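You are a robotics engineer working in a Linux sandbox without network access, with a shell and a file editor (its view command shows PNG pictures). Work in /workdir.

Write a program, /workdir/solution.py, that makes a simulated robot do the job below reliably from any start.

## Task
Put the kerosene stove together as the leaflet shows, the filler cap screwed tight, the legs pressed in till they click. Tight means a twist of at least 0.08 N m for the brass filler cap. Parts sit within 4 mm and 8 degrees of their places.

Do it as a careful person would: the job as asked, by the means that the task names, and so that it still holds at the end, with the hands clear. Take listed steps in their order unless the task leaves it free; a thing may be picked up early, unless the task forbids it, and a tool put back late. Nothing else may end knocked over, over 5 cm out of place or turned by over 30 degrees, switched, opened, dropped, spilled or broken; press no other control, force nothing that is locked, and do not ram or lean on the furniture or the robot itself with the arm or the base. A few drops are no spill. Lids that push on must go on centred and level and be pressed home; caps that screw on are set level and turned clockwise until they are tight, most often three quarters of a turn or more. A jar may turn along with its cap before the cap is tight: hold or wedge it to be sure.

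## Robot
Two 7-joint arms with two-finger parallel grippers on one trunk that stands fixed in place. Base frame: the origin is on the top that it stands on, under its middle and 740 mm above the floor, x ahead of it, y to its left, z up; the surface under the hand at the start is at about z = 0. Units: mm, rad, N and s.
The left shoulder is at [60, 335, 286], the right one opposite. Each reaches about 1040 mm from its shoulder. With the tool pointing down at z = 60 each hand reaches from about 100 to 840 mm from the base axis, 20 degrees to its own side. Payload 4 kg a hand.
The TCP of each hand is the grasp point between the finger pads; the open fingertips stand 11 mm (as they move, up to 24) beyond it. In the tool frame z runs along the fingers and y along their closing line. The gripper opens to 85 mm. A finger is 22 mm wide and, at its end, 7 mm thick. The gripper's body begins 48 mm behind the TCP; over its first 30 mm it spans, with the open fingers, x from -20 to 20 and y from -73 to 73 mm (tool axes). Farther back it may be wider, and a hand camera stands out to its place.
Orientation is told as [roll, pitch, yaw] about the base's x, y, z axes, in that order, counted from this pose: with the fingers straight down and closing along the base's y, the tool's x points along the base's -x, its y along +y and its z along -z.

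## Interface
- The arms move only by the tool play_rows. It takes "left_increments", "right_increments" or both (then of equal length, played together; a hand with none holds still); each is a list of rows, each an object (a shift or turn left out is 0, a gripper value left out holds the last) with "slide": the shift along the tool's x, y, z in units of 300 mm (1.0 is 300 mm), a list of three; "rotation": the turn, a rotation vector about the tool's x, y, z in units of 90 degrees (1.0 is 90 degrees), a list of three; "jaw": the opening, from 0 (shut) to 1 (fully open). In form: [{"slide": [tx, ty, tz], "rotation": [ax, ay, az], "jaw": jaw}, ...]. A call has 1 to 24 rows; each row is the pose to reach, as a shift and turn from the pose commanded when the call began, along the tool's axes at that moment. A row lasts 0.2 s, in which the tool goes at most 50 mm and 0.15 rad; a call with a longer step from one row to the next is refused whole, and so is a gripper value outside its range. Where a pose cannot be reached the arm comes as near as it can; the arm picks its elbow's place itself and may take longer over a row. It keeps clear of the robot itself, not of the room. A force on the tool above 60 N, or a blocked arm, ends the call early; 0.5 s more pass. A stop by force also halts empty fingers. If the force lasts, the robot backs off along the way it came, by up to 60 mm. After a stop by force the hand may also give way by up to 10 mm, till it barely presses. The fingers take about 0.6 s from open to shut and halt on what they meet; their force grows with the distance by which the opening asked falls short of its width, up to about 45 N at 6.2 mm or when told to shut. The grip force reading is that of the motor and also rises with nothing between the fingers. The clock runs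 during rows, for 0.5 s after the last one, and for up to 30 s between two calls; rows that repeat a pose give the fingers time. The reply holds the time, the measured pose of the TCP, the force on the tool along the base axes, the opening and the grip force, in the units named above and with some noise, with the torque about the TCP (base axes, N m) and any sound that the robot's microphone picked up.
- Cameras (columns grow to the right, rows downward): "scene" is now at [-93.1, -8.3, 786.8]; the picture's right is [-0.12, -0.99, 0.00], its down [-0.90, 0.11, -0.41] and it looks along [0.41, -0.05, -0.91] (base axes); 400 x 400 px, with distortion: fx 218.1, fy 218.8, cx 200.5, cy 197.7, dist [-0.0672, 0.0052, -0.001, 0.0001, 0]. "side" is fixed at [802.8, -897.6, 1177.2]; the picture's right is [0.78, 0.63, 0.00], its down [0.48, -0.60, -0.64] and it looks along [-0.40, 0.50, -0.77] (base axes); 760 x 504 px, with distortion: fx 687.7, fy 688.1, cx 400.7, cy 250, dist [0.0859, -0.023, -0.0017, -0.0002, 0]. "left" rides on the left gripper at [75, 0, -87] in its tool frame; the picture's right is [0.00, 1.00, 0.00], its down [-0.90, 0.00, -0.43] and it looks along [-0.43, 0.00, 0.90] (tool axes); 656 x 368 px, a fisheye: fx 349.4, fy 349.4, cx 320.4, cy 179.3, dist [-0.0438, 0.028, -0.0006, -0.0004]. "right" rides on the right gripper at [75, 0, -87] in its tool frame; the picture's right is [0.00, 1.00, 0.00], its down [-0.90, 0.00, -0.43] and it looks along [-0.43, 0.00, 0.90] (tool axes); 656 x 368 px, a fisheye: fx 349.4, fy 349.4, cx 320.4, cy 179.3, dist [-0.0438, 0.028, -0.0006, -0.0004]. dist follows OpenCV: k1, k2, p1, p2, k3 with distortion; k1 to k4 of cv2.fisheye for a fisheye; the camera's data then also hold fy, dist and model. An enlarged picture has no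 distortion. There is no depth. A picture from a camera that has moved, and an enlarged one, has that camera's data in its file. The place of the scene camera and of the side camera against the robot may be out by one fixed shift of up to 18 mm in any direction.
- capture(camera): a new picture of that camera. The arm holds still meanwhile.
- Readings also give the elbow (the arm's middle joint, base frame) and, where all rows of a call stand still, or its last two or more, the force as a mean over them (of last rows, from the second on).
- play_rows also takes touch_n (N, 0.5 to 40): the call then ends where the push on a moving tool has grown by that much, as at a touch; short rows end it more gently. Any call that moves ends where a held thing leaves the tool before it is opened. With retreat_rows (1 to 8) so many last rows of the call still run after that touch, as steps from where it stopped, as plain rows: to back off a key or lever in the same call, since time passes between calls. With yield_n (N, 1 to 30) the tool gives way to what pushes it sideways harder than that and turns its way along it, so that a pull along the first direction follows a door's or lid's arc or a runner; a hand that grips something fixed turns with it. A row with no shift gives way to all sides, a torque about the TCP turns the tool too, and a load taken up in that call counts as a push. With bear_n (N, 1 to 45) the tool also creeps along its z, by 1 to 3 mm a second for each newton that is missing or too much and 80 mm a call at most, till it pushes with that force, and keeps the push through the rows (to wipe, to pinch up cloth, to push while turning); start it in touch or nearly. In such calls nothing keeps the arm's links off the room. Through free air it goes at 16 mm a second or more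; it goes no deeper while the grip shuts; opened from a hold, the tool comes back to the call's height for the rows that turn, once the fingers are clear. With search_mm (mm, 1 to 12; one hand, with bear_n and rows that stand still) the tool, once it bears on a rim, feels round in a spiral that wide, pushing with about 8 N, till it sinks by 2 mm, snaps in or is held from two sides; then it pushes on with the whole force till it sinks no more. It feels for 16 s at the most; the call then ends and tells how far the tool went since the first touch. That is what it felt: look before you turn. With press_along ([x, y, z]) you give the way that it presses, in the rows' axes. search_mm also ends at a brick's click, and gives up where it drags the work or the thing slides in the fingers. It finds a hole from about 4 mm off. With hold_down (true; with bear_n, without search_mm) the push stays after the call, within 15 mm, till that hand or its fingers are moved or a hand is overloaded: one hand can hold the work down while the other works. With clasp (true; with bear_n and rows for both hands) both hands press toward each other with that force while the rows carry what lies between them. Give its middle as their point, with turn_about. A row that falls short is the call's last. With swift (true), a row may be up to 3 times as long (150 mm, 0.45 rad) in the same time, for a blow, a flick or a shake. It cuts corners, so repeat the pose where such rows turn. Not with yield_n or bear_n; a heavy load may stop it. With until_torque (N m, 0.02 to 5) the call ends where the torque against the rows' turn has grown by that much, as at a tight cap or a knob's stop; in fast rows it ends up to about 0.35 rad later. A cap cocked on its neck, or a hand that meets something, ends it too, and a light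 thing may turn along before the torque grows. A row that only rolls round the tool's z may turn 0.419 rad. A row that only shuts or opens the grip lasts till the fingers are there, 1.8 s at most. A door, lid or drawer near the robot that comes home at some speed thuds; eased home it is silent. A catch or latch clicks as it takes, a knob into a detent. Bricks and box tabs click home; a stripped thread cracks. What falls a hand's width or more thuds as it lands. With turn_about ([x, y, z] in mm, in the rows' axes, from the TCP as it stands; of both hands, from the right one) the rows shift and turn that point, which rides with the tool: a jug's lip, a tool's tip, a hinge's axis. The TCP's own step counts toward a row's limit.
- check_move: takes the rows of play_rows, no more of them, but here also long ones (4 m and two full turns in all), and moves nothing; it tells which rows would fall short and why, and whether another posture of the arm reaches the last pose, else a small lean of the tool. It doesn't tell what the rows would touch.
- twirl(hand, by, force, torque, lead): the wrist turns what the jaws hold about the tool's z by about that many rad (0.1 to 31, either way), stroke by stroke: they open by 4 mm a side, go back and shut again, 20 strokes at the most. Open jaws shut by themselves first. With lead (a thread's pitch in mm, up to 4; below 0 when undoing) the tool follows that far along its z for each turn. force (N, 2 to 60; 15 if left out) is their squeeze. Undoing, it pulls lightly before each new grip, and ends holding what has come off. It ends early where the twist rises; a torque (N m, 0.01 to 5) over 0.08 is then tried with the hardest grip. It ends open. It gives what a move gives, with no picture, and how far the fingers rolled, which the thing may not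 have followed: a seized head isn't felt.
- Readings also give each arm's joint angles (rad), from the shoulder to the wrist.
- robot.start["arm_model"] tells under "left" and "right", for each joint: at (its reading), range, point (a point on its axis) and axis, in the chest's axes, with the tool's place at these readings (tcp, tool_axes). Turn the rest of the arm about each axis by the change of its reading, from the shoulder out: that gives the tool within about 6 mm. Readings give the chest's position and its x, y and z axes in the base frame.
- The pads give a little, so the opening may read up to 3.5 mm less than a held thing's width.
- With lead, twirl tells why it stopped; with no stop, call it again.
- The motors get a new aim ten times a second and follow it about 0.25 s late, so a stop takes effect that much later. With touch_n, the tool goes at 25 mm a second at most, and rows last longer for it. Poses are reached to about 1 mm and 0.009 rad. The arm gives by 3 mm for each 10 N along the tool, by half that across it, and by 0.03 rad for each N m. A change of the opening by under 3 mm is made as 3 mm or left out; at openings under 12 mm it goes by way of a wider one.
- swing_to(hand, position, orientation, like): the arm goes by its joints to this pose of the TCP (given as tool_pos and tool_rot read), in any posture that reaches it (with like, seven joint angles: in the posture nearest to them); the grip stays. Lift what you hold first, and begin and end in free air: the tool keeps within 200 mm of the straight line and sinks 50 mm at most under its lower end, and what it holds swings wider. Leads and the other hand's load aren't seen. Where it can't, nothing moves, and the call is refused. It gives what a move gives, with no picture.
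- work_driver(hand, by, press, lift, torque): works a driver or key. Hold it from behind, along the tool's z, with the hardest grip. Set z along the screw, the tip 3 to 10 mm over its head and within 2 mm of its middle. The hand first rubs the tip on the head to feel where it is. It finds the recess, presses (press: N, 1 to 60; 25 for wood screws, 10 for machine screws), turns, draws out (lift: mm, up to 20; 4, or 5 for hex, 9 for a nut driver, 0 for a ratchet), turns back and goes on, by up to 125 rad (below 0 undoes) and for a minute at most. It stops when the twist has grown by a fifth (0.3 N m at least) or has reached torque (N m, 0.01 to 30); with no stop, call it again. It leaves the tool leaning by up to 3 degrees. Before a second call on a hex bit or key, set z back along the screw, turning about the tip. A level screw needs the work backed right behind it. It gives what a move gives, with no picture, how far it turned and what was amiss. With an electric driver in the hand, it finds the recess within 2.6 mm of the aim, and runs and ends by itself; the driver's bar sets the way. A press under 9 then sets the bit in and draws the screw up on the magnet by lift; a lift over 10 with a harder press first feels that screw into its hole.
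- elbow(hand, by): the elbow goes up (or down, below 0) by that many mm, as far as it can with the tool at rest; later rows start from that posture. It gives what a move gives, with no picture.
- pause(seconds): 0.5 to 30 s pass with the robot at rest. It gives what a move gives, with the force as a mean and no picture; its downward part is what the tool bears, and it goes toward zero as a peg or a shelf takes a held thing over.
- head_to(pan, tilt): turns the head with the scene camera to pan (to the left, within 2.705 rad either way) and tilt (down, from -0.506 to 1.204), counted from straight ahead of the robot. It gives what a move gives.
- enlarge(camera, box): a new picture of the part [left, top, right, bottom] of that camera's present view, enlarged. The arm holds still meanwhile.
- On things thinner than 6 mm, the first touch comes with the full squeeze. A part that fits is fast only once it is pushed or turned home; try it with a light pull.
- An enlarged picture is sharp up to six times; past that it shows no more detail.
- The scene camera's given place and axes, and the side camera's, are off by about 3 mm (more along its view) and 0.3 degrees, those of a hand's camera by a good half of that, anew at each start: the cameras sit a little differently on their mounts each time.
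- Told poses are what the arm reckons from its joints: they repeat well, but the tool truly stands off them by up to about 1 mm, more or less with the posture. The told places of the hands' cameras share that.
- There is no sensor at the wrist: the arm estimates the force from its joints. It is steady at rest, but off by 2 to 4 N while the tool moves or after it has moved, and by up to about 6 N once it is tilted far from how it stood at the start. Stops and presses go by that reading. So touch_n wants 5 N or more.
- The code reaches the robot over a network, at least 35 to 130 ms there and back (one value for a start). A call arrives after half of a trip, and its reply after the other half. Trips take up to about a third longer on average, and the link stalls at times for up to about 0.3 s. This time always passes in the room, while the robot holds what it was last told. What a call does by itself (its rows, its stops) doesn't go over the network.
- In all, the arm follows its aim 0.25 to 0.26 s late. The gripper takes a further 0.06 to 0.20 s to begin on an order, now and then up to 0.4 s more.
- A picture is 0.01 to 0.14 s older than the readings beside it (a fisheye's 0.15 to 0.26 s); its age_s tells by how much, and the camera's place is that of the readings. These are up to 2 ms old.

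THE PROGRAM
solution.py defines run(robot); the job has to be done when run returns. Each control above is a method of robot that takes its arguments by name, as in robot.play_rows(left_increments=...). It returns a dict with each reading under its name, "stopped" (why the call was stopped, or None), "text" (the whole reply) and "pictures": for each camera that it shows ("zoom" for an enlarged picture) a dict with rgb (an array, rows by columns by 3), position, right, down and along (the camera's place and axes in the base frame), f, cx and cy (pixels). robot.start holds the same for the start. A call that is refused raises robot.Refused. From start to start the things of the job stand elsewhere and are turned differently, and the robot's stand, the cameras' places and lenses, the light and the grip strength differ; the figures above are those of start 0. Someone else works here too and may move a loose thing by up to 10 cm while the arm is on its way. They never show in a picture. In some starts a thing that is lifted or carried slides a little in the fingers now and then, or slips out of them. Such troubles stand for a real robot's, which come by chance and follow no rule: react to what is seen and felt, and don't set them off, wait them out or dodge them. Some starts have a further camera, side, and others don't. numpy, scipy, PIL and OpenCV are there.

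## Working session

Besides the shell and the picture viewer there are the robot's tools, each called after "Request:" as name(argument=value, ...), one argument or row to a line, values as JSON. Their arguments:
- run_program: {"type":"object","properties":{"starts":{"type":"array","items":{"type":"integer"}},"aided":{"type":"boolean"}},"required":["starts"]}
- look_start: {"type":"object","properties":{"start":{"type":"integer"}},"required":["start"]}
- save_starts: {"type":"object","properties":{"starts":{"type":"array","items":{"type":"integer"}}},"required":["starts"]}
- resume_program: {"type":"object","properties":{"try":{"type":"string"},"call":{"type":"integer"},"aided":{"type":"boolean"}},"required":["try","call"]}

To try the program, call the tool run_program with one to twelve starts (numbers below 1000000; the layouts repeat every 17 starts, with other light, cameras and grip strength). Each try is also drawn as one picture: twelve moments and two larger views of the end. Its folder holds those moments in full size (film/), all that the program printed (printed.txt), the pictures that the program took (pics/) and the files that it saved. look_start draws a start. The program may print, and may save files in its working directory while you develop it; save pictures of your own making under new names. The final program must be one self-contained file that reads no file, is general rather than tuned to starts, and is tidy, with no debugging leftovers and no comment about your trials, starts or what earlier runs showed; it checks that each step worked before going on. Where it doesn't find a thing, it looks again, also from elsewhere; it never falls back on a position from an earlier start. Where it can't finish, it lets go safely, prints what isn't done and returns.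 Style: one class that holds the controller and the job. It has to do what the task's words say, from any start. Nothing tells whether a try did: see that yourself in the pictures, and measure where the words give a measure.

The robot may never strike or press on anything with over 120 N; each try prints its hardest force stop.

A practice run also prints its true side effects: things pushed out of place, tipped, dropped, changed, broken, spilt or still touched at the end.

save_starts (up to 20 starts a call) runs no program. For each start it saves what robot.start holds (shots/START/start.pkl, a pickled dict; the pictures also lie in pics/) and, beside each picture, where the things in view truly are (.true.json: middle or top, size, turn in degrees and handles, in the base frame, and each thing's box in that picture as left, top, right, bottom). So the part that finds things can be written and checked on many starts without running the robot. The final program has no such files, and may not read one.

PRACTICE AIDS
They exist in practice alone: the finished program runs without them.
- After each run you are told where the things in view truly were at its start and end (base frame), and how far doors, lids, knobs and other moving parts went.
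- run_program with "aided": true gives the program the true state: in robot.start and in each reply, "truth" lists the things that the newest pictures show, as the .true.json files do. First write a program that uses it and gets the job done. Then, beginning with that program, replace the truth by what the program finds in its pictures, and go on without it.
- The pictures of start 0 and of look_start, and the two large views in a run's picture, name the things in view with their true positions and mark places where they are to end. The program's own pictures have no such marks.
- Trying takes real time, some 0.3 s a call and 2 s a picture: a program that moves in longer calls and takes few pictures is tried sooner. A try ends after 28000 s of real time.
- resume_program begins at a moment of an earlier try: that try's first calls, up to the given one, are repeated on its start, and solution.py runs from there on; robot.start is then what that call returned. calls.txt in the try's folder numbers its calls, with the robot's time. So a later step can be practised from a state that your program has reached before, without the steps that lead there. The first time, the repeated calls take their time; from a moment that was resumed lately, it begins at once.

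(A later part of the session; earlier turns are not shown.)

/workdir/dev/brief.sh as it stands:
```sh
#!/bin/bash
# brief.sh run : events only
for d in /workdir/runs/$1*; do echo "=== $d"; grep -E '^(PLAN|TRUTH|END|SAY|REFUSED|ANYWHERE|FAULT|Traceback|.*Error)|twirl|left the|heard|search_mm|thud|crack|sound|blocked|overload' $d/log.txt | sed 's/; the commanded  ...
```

Request:
run_program(
  starts=[23,24,25,26,27,28,30,32],
  aided=true,
)

```text
start 23: the program ran to its end; ended at 1157 s after 543 calls; force stops 0; side effects: none; picture: runs/031_start23/film.png
truly, at the start (base frame, mm): stiff wick middle [164.0, 323.0, 33.0], turned -125.0 degrees; stiff wick middle [196.0, 300.0, 33.0], turned -125.0 degrees; stiff wick middle [141.0, 291.0, 33.0], turned -125.0 degrees; stiff wick middle [173.0, 268.0, 33.0], turned -125.0 degrees; stiff wick middle [118.0, 258.0, 33.0], turned -125.0 degrees; stiff wick middle [150.0, 235.0, 33.0], turned -125.0 degrees; narrow flame tube middle [384.0, 289.0, 40.0], turned -144.0 degrees; brass flame spreader middle [41.0, 431.0, 13.0], turned -43.0 degrees; wide flame tube middle [363.0, 406.0, 44.0], turned 55.0 degrees; stove top ring middle [341.0, -101.0, 8.0], turned -90.0 degrees; iron pot rest middle [177.0, -323.0, 15.0], turned 141.0 degrees; iron pot rest middle [29.0, -106.0, 15.0], turned -41.0 degrees; iron pot rest middle [121.0, -211.0, 15.0], turned -66.0 degrees; brass filler cap middle [138.0, 520.0, 9.0], turned -96.0 degrees; stove leg middle [146.0, 23.0, 74.0], turned -119.0 degrees; stove leg middle [124.0, -17.0, 74.0], turned -119.0 degrees
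truly, at the end (base frame, mm): stiff wick middle [284.0, 118.0, 79.0], turned -60.0 degrees; stiff wick middle [226.0, 117.0, 79.0], turned -133.0 degrees; stiff wick middle [255.0, 100.0, 79.0], turned -60.0 degrees; stiff wick middle [255.0, 168.0, 79.0], turned -135.0 degrees; stiff wick middle [226.0, 152.0, 79.0], turned -105.0 degrees; stiff wick middle [285.0, 151.0, 79.0], turned -136.0 degrees; narrow flame tube middle [256.0, 134.0, 119.0], turned 172.0 degrees; brass flame spreader middle [256.0, 134.0, 165.0], turned 152.0 degrees; wide flame tube middle [456.0, 563.0, 47.0], turned -32.0 degrees; stove top ring middle [341.0, -101.0, 8.0], turned -90.0 degrees; iron pot rest middle [177.0, -323.0, 15.0], turned 141.0 degrees; iron pot rest middle [29.0, -106.0, 15.0], turned -41.0 degrees; iron pot rest middle [121.0, -211.0, 15.0], turned -66.0 degrees; brass filler cap middle [169.0, 134.0, 59.0], turned 178.0 degrees; stove leg middle [146.0, 23.0, 74.0], turned -119.0 degrees; stove leg middle [124.0, -17.0, 74.0], turned -119.0 degrees
the wide tube slipped out of the left hand
the wide tube cannot be reached
the wide tube cannot be reached
the wide tube cannot be reached
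the wide tube cannot be reached
the wide tube cannot be reached
the wide tube cannot be reached
the wide tube cannot be reached
the wide tube cannot be reached
the wide tube cannot be reached
the wide tube cannot be reached
the wide tube cannot be reached
giving up on the wide tube
Not done: wide tube, leg, leg, leg, ring, rest, rest, rest

start 24: the program ran to its end; ended at 1143 s after 644 calls; force stops 0; side effects: none; picture: runs/031_start24/film.png
truly, at the start (base frame, mm): stiff wick middle [352.0, 198.0, 33.0], turned -92.0 degrees; stiff wick middle [392.0, 197.0, 33.0], turned -92.0 degrees; stiff wick middle [351.0, 158.0, 33.0], turned -92.0 degrees; stiff wick middle [391.0, 157.0, 33.0], turned -92.0 degrees; stiff wick middle [349.0, 118.0, 33.0], turned -92.0 degrees; stiff wick middle [389.0, 117.0, 33.0], turned -92.0 degrees; narrow flame tube middle [524.0, 45.0, 40.0], turned 115.0 degrees; brass flame spreader middle [212.0, 415.0, 13.0], turned 4.0 degrees; wide flame tube middle [524.0, 216.0, 44.0], turned 144.0 degrees; stove top ring middle [377.0, -278.0, 8.0], turned -90.0 degrees; iron pot rest middle [130.0, -139.0, 15.0], turned 108.0 degrees; iron pot rest middle [306.0, -504.0, 15.0], turned 9.0 degrees; iron pot rest middle [225.0, -414.0, 15.0], turned 156.0 degrees; brass filler cap middle [93.0, 85.0, 9.0], turned -23.0 degrees; stove leg middle [161.0, -229.0, 74.0], turned -57.0 degrees; stove leg middle [186.0, -266.0, 74.0], turned -57.0 degrees
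truly, at the end (base frame, mm): stiff wick middle [291.0, -77.0, 79.0], turned -135.0 degrees; stiff wick middle [322.0, -60.0, 79.0], turned -120.0 degrees; stiff wick middle [262.0, -26.0, 79.0], turned -121.0 degrees; stiff wick middle [263.0, -60.0, 79.0], turned -120.0 degrees; stiff wick middle [321.0, -26.0, 79.0], turned -104.0 degrees; stiff wick middle [292.0, -9.0, 79.0], turned -120.0 degrees; narrow flame tube middle [292.0, -44.0, 119.0], turned 85.0 degrees; brass flame spreader middle [292.0, -44.0, 165.0], turned 94.0 degrees; wide flame tube middle [292.0, -43.0, 123.0], turned 96.0 degrees; stove top ring middle [292.0, -43.0, 184.0], turned -89.0 degrees; iron pot rest middle [321.0, 10.0, 197.0], turned 61.0 degrees; iron pot rest middle [322.0, -95.0, 197.0], turned -59.0 degrees; iron pot rest middle [231.0, -44.0, 197.0], turned -179.0 degrees; brass filler cap middle [206.0, -43.0, 59.0], turned -32.0 degrees; stove leg middle [367.0, -43.0, 120.0], turned 14.0 degrees; stove leg middle [254.0, 22.0, 120.0], turned 74.0 degrees
The stove is together.

start 25: the program ran to its end; ended at 1229 s after 669 calls; force stops 0; side effects: none; picture: runs/031_start25/film.png
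truly, at the start (base frame, mm): stiff wick middle [103.0, 250.0, 33.0], turned -74.0 degrees; stiff wick middle [142.0, 261.0, 33.0], turned -74.0 degrees; stiff wick middle [114.0, 212.0, 33.0], turned -74.0 degrees; stiff wick middle [153.0, 223.0, 33.0], turned -74.0 degrees; stiff wick middle [125.0, 174.0, 33.0], turned -74.0 degrees; stiff wick middle [164.0, 185.0, 33.0], turned -74.0 degrees; narrow flame tube middle [413.0, 212.0, 40.0], turned 69.0 degrees; brass flame spreader middle [248.0, 500.0, 13.0], turned 113.0 degrees; wide flame tube middle [402.0, 384.0, 44.0], turned -47.0 degrees; stove top ring middle [377.0, -207.0, 8.0], turned -90.0 degrees; iron pot rest middle [227.0, -326.0, 15.0], turned 128.0 degrees; iron pot rest middle [386.0, -450.0, 15.0], turned -13.0 degrees; iron pot rest middle [295.0, -440.0, 15.0], turned 16.0 degrees; brass filler cap middle [179.0, 398.0, 9.0], turned -131.0 degrees; stove leg middle [216.0, -149.0, 74.0], turned -107.0 degrees; stove leg middle [203.0, -192.0, 74.0], turned -107.0 degrees
truly, at the end (base frame, mm): stiff wick middle [321.0, 11.0, 79.0], turned -60.0 degrees; stiff wick middle [292.0, -6.0, 79.0], turned 30.0 degrees; stiff wick middle [262.0, 11.0, 79.0], turned -105.0 degrees; stiff wick middle [262.0, 46.0, 79.0], turned -90.0 degrees; stiff wick middle [291.0, 61.0, 79.0], turned -90.0 degrees; stiff wick middle [321.0, 45.0, 79.0], turned -90.0 degrees; narrow flame tube middle [291.0, 27.0, 119.0], turned 69.0 degrees; brass flame spreader middle [291.0, 27.0, 165.0], turned 84.0 degrees; wide flame tube middle [291.0, 28.0, 123.0], turned -91.0 degrees; stove top ring middle [291.0, 28.0, 184.0], turned -89.0 degrees; iron pot rest middle [321.0, 81.0, 197.0], turned 61.0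 degrees; iron pot rest middle [322.0, -24.0, 197.0], turned -59.0 degrees; iron pot rest middle [231.0, 28.0, 197.0], turned -180.0 degrees; brass filler cap middle [205.0, 28.0, 59.0], turned -79.0 degrees; stove leg middle [366.0, 28.0, 120.0], turned 30.0 degrees; stove leg middle [254.0, 93.0, 120.0], turned 76.0 degrees
the ring did not come up with the hand
the ring slipped out of the left hand
The stove is together.

start 26: the program ran to its end; ended at 1272 s after 713 calls; force stops 0; side effects: none; picture: runs/031_start26/film.png
truly, at the start (base frame, mm): stiff wick middle [280.0, 306.0, 33.0], turned -110.0 degrees; stiff wick middle [317.0, 292.0, 33.0], turned -110.0 degrees; stiff wick middle [266.0, 269.0, 33.0], turned -110.0 degrees; stiff wick middle [303.0, 255.0, 33.0], turned -110.0 degrees; stiff wick middle [252.0, 231.0, 33.0], turned -110.0 degrees; stiff wick middle [289.0, 217.0, 33.0], turned -110.0 degrees; narrow flame tube middle [318.0, 422.0, 40.0], turned 163.0 degrees; brass flame spreader middle [451.0, 390.0, 13.0], turned 71.0 degrees; wide flame tube middle [533.0, 204.0, 44.0], turned -140.0 degrees; stove top ring middle [377.0, -207.0, 8.0], turned -90.0 degrees; iron pot rest middle [155.0, -222.0, 15.0], turned 145.0 degrees; iron pot rest middle [145.0, -86.0, 15.0], turned 112.0 degrees; iron pot rest middle [228.0, -440.0, 15.0], turned -134.0 degrees; brass filler cap middle [140.0, 359.0, 9.0], turned -18.0 degrees; stove leg middle [235.0, -143.0, 74.0], turned -89.0 degrees; stove leg middle [235.0, -188.0, 74.0], turned -89.0 degrees
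truly, at the end (base frame, mm): stiff wick middle [321.0, 11.0, 79.0], turned -135.0 degrees; stiff wick middle [292.0, -5.0, 79.0], turned -120.0 degrees; stiff wick middle [262.0, 12.0, 79.0], turned -121.0 degrees; stiff wick middle [263.0, 45.0, 79.0], turned -121.0 degrees; stiff wick middle [292.0, 62.0, 79.0], turned -120.0 degrees; stiff wick middle [321.0, 45.0, 79.0], turned -121.0 degrees; narrow flame tube middle [292.0, 28.0, 119.0], turned 88.0 degrees; brass flame spreader middle [293.0, 27.0, 165.0], turned 12.0 degrees; wide flame tube middle [293.0, 27.0, 123.0], turned 176.0 degrees; stove top ring middle [292.0, 28.0, 184.0], turned -91.0 degrees; iron pot rest middle [232.0, 29.0, 197.0], turned 180.0 degrees; iron pot rest middle [323.0, 81.0, 197.0], turned 59.0 degrees; iron pot rest middle [322.0, -25.0, 197.0], turned -61.0 degrees; brass filler cap middle [206.0, 29.0, 59.0], turned -30.0 degrees; stove leg middle [367.0, 28.0, 120.0], turned 31.0 degrees; stove leg middle [255.0, 93.0, 120.0], turned 75.0 degrees
the ring slipped out of the left hand
the rest slipped out of the right hand
The stove is together.

start 27: the program ran to its end; ended at 1301 s after 683 calls; force stops 0; side effects: none; picture: runs/031_start27/film.png
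truly, at the start (base frame, mm): stiff wick middle [113.0, -4.0, 33.0], turned -82.0 degrees; stiff wick middle [152.0, 2.0, 33.0], turned -82.0 degrees; stiff wick middle [118.0, -44.0, 33.0], turned -82.0 degrees; stiff wick middle [158.0, -38.0, 33.0], turned -82.0 degrees; stiff wick middle [124.0, -83.0, 33.0], turned -82.0 degrees; stiff wick middle [163.0, -78.0, 33.0], turned -82.0 degrees; narrow flame tube middle [466.0, -88.0, 40.0], turned 52.0 degrees; brass flame spreader middle [269.0, 146.0, 13.0], turned -49.0 degrees; wide flame tube middle [388.0, 84.0, 44.0], turned -77.0 degrees; stove top ring middle [377.0, -419.0, 8.0], turned -90.0 degrees; iron pot rest middle [284.0, -571.0, 15.0], turned 108.0 degrees; iron pot rest middle [32.0, -421.0, 15.0], turned 152.0 degrees; iron pot rest middle [249.0, -624.0, 15.0], turned 85.0 degrees; brass filler cap middle [50.0, 86.0, 9.0], turned -71.0 degrees; stove leg middle [206.0, -350.0, 74.0], turned -71.0 degrees; stove leg middle [220.0, -393.0, 74.0], turned -71.0 degrees
truly, at the end (base frame, mm): stiff wick middle [323.0, -202.0, 79.0], turned 43.0 degrees; stiff wick middle [293.0, -218.0, 79.0], turned -75.0 degrees; stiff wick middle [263.0, -201.0, 79.0], turned 15.0 degrees; stiff wick middle [294.0, -150.0, 79.0], turned -75.0 degrees; stiff wick middle [264.0, -167.0, 79.0], turned -75.0 degrees; stiff wick middle [322.0, -167.0, 79.0], turned -76.0 degrees; narrow flame tube middle [293.0, -185.0, 119.0], turned 44.0 degrees; brass flame spreader middle [294.0, -185.0, 165.0], turned -78.0 degrees; wide flame tube middle [293.0, -184.0, 123.0], turned -143.0 degrees; stove top ring middle [293.0, -184.0, 184.0], turned -90.0 degrees; iron pot rest middle [324.0, -132.0, 197.0],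 turned 59.0 degrees; iron pot rest middle [323.0, -237.0, 197.0], turned -60.0 degrees; iron pot rest middle [233.0, -183.0, 197.0], turned 180.0 degrees; brass filler cap middle [207.0, -183.0, 59.0], turned -145.0 degrees; stove leg middle [368.0, -184.0, 120.0], turned -105.0 degrees; stove leg middle [256.0, -119.0, 120.0], turned -61.0 degrees
the wide tube slipped out of the right hand
The stove is together.

start 28: the program ran to its end; ended at 1133 s after 621 calls; force stops 0; side effects: none; picture: runs/031_start28/film.png
truly, at the start (base frame, mm): stiff wick middle [175.0, 166.0, 33.0], turned -110.0 degrees; stiff wick middle [213.0, 152.0, 33.0], turned -110.0 degrees; stiff wick middle [161.0, 128.0, 33.0], turned -110.0 degrees; stiff wick middle [199.0, 114.0, 33.0], turned -110.0 degrees; stiff wick middle [148.0, 91.0, 33.0], turned -110.0 degrees; stiff wick middle [185.0, 77.0, 33.0], turned -110.0 degrees; narrow flame tube middle [275.0, 352.0, 40.0], turned 173.0 degrees; brass flame spreader middle [427.0, 380.0, 13.0], turned 133.0 degrees; wide flame tube middle [462.0, 259.0, 44.0], turned -60.0 degrees; stove top ring middle [412.0, -242.0, 8.0], turned -90.0 degrees; iron pot rest middle [323.0, -394.0, 15.0], turned -34.0 degrees; iron pot rest middle [266.0, -431.0, 15.0], turned -47.0 degrees; iron pot rest middle [285.0, -327.0, 15.0], turned -45.0 degrees; brass filler cap middle [357.0, 322.0, 9.0], turned 160.0 degrees; stove leg middle [230.0, -166.0, 74.0], turned -94.0 degrees; stove leg middle [227.0, -211.0, 74.0], turned -94.0 degrees
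truly, at the end (base frame, mm): stiff wick middle [357.0, -24.0, 79.0], turned -135.0 degrees; stiff wick middle [298.0, 10.0, 79.0], turned -135.0 degrees; stiff wick middle [328.0, -41.0, 79.0], turned -134.0 degrees; stiff wick middle [328.0, 27.0, 79.0], turned -135.0 degrees; stiff wick middle [298.0, -23.0, 79.0], turned -135.0 degrees; stiff wick middle [357.0, 10.0, 79.0], turned -135.0 degrees; narrow flame tube middle [328.0, -7.0, 119.0], turned 144.0 degrees; brass flame spreader middle [328.0, -7.0, 165.0], turned 71.0 degrees; wide flame tube middle [328.0, -8.0, 123.0], turned -106.0 degrees; stove top ring middle [328.0, -7.0, 184.0], turned -90.0 degrees; iron pot rest middle [267.0, -7.0, 197.0], turned -179.0 degrees; iron pot rest middle [358.0, -59.0, 197.0], turned -59.0 degrees; iron pot rest middle [357.0, 45.0, 197.0], turned 60.0 degrees; brass filler cap middle [241.0, -7.0, 59.0], turned 133.0 degrees; stove leg middle [402.0, -7.0, 120.0], turned -32.0 degrees; stove leg middle [290.0, 58.0, 120.0], turned 75.0 degrees
The stove is together.

start 30: the program ran to its end; ended at 1010 s after 471 calls; force stops 0; side effects: none; picture: runs/031_start30/film.png
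truly, at the start (base frame, mm): stiff wick middle [133.0, 267.0, 33.0], turned -64.0 degrees; stiff wick middle [169.0, 285.0, 33.0], turned -64.0 degrees; stiff wick middle [151.0, 231.0, 33.0], turned -64.0 degrees; stiff wick middle [187.0, 249.0, 33.0], turned -64.0 degrees; stiff wick middle [168.0, 195.0, 33.0], turned -64.0 degrees; stiff wick middle [204.0, 213.0, 33.0], turned -64.0 degrees; narrow flame tube middle [499.0, 313.0, 40.0], turned -49.0 degrees; brass flame spreader middle [522.0, 219.0, 13.0], turned -72.0 degrees; wide flame tube middle [338.0, 381.0, 44.0], turned 57.0 degrees; stove top ring middle [412.0, -171.0, 8.0], turned -90.0 degrees; iron pot rest middle [115.0, -169.0, 15.0], turned 91.0 degrees; iron pot rest middle [406.0, -421.0, 15.0], turned 88.0 degrees; iron pot rest middle [152.0, -238.0, 15.0], turned 169.0 degrees; brass filler cap middle [240.0, 301.0, 9.0], turned -55.0 degrees; stove leg middle [185.0, -42.0, 74.0], turned -91.0 degrees; stove leg middle [184.0, -87.0, 74.0], turned -91.0 degrees
truly, at the end (base frame, mm): stiff wick middle [354.0, 47.0, 79.0], turned -60.0 degrees; stiff wick middle [324.0, 30.0, 79.0], turned 14.0 degrees; stiff wick middle [296.0, 47.0, 79.0], turned -91.0 degrees; stiff wick middle [296.0, 82.0, 79.0], turned -75.0 degrees; stiff wick middle [326.0, 98.0, 79.0], turned -90.0 degrees; stiff wick middle [355.0, 81.0, 79.0], turned -91.0 degrees; narrow flame tube middle [326.0, 64.0, 119.0], turned -93.0 degrees; brass flame spreader middle [326.0, 64.0, 165.0], turned -103.0 degrees; wide flame tube middle [546.0, 419.0, 47.0], turned 98.0 degrees; stove top ring middle [412.0, -171.0, 8.0], turned -90.0 degrees; iron pot rest middle [115.0, -169.0, 15.0], turned 91.0 degrees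; iron pot rest middle [406.0, -421.0, 15.0], turned 88.0 degrees; iron pot rest middle [152.0, -238.0, 15.0], turned 169.0 degrees; brass filler cap middle [239.0, 65.0, 59.0], turned -114.0 degrees; stove leg middle [185.0, -42.0, 74.0], turned -91.0 degrees; stove leg middle [184.0, -87.0, 74.0], turned -91.0 degrees
the wide tube slipped out of the left hand
the wide tube cannot be reached
the wide tube cannot be reached
the wide tube cannot be reached
the wide tube cannot be reached
the wide tube cannot be reached
the wide tube cannot be reached
the wide tube cannot be reached
the wide tube cannot be reached
the wide tube cannot be reached
the wide tube cannot be reached
the wide tube cannot be reached
giving up on the wide tube
Not done: wide tube, leg, leg, leg, ring, rest, rest, rest

start 32: the program ran to its end; ended at 1172 s after 655 calls; force stops 0; side effects: none; picture: runs/031_start32/film.png
truly, at the start (base frame, mm): stiff wick middle [203.0, 285.0, 33.0], turned -124.0 degrees; stiff wick middle [236.0, 263.0, 33.0], turned -124.0 degrees; stiff wick middle [181.0, 252.0, 33.0], turned -124.0 degrees; stiff wick middle [214.0, 230.0, 33.0], turned -124.0 degrees; stiff wick middle [159.0, 219.0, 33.0], turned -124.0 degrees; stiff wick middle [192.0, 197.0, 33.0], turned -124.0 degrees; narrow flame tube middle [316.0, 305.0, 40.0], turned -118.0 degrees; brass flame spreader middle [271.0, 415.0, 13.0], turned -5.0 degrees; wide flame tube middle [480.0, 295.0, 44.0], turned 127.0 degrees; stove top ring middle [377.0, -207.0, 8.0], turned -90.0 degrees; iron pot rest middle [175.0, -407.0, 15.0], turned 19.0 degrees; iron pot rest middle [334.0, -419.0, 15.0], turned -72.0 degrees; iron pot rest middle [245.0, -390.0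, 15.0], turned 180.0 degrees; brass filler cap middle [306.0, 488.0, 9.0], turned 125.0 degrees; stove leg middle [144.0, -58.0, 74.0], turned -53.0 degrees; stove leg middle [172.0, -94.0, 74.0], turned -53.0 degrees
truly, at the end (base frame, mm): stiff wick middle [321.0, 12.0, 79.0], turned -150.0 degrees; stiff wick middle [292.0, -6.0, 79.0], turned -150.0 degrees; stiff wick middle [292.0, 63.0, 79.0], turned -135.0 degrees; stiff wick middle [262.0, 46.0, 79.0], turned -135.0 degrees; narrow flame tube middle [292.0, 28.0, 119.0], turned -134.0 degrees; brass flame spreader middle [293.0, 28.0, 165.0], turned -20.0 degrees; wide flame tube middle [292.0, 29.0, 123.0], turned 81.0 degrees; stove top ring middle [292.0, 29.0, 184.0], turned -90.0 degrees; iron pot rest middle [232.0, 29.0, 197.0], turned 179.0 degrees; iron pot rest middle [322.0, -23.0, 197.0], turned -60.0 degrees; iron pot rest middle [322.0, 82.0, 197.0], turned 59.0 degrees; brass filler cap middle [206.0, 29.0, 59.0], turned 36.0 degrees; stove leg middle [255.0, 94.0, 120.0], turned 90.0 degrees; stove leg middle [254.0, -36.0, 120.0], turned 120.0 degrees; stove leg middle [367.0, 28.0, 120.0], turned -1.0 degrees; leaflet middle [590.0, -241.0, 133.0], turned -96.0 degrees
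The stove is together.
```

```bash
cd /workdir/dev; ls; wc -l src/*.py; ./brief.sh 031_start23 | tail -60
```

```text
ba.py
base.py
bench.pkl
bench.py
bench_make.py
brief.sh
build.sh
dv.py
e1.py
e2.py
e3.py
e4.py
e5.py
e6.py
e7.py
e8.py
ed.py
ex.sh
k0.py
m1.py
m2.py
m3.py
m4.py
meas.py
mont.py
off.py
pl.py
say.sh
src
src_016
src_024
src_025
src_028
state.sh
stove.py
t1.py
t2.py
t_a.py
t_b.py
t_dbg.py
t_next.py
t_state.py
t_survey.py
w.py
x1.py
x10.py
x11.py
x12.py
x2.py
x3.py
x4.py
x5.py
x6.py
x7.py
x8.py
x9.py
zs.py
   419 src/a_geometry.py
   168 src/b_vision.py
   295 src/b_vision2.py
    76 src/c_arm.py
    93 src/d_grips.py
   522 src/e_class.py
   576 src/f_parts.py
  2149 total
PLAN wide tube [455.86 564.3   47.  ] 9 None 1.2s
PLAN wide tube [455.86 564.3   47.  ] 9 None 1.2s
PLAN wide tube [455.86 564.3   47.  ] 9 None 0.0s
PLAN wide tube [455.86 564.3   47.  ] 9 None 0.0s
PLAN wide tube [455.86 564.3   47.  ] 9 None 0.0s
PLAN wide tube [455.86 564.3   47.  ] 9 None 0.0s
SAY the wide tube cannot be reached
PLAN wide tube [455.91 563.85  47.  ] 1 None 1.2s
PLAN wide tube [455.91 563.85  47.  ] 9 None 1.1s
PLAN wide tube [455.91 563.85  47.  ] 9 None 1.1s
PLAN wide tube [455.91 563.85  47.  ] 9 None 1.1s
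PLAN wide tube [455.91 563.85  47.  ] 9 None 1.3s
PLAN wide tube [455.91 563.85  47.  ] 9 None 0.0s
PLAN wide tube [455.91 563.85  47.  ] 9 None 0.0s
PLAN wide tube [455.91 563.85  47.  ] 9 None 0.0s
PLAN wide tube [455.91 563.85  47.  ] 9 None 0.0s
SAY the wide tube cannot be reached
PLAN wide tube [456.15 563.75  47.  ] 1 None 1.1s
PLAN wide tube [456.15 563.75  47.  ] 9 None 1.1s
PLAN wide tube [456.15 563.75  47.  ] 9 None 1.1s
PLAN wide tube [456.15 563.75  47.  ] 9 None 1.1s
PLAN wide tube [456.15 563.75  47.  ] 9 None 1.1s
PLAN wide tube [456.15 563.75  47.  ] 9 None 0.0s
PLAN wide tube [456.15 563.75  47.  ] 9 None 0.0s
PLAN wide tube [456.15 563.75  47.  ] 9 None 0.0s
PLAN wide tube [456.15 563.75  47.  ] 9 None 0.0s
SAY the wide tube cannot be reached
PLAN wide tube [455.85 563.49  47.  ] 1 None 1.1s
PLAN wide tube [455.85 563.49  47.  ] 9 None 1.1s
PLAN wide tube [455.85 563.49  47.  ] 9 None 1.1s
PLAN wide tube [455.85 563.49  47.  ] 9 None 1.1s
PLAN wide tube [455.85 563.49  47.  ] 9 None 1.1s
PLAN wide tube [455.85 563.49  47.  ] 9 None 0.0s
PLAN wide tube [455.85 563.49  47.  ] 9 None 0.0s
PLAN wide tube [455.85 563.49  47.  ] 9 None 0.0s
PLAN wide tube [455.85 563.49  47.  ] 9 None 0.0s
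SAY the wide tube cannot be reached
PLAN wide tube [455.87 563.62  47.  ] 1 None 1.1s
PLAN wide tube [455.87 563.62  47.  ] 9 None 1.1s
PLAN wide tube [455.87 563.62  47.  ] 9 None 1.1s
PLAN wide tube [455.87 563.62  47.  ] 9 None 1.0s
PLAN wide tube [455.87 563.62  47.  ] 9 None 1.2s
PLAN wide tube [455.87 563.62  47.  ] 9 None 0.0s
PLAN wide tube [455.87 563.62  47.  ] 9 None 0.0s
PLAN wide tube [455.87 563.62  47.  ] 9 None 0.0s
PLAN wide tube [455.87 563.62  47.  ] 9 None 0.0s
SAY the wide tube cannot be reached
PLAN wide tube [455.93 563.71  47.  ] 1 None 1.1s
PLAN wide tube [455.93 563.71  47.  ] 9 None 1.2s
PLAN wide tube [455.93 563.71  47.  ] 9 None 1.2s
PLAN wide tube [455.93 563.71  47.  ] 9 None 1.1s
PLAN wide tube [455.93 563.71  47.  ] 9 None 1.1s
PLAN wide tube [455.93 563.71  47.  ] 9 None 0.0s
PLAN wide tube [455.93 563.71  47.  ] 9 None 0.0s
PLAN wide tube [455.93 563.71  47.  ] 9 None 0.0s
PLAN wide tube [455.93 563.71  47.  ] 9 None 0.0s
SAY the wide tube cannot be reached
SAY giving up on the wide tube
SAY Not done: wide tube, leg, leg, leg, ring, rest, rest, rest
END cpu 263.979357184 clock 1157.4
```

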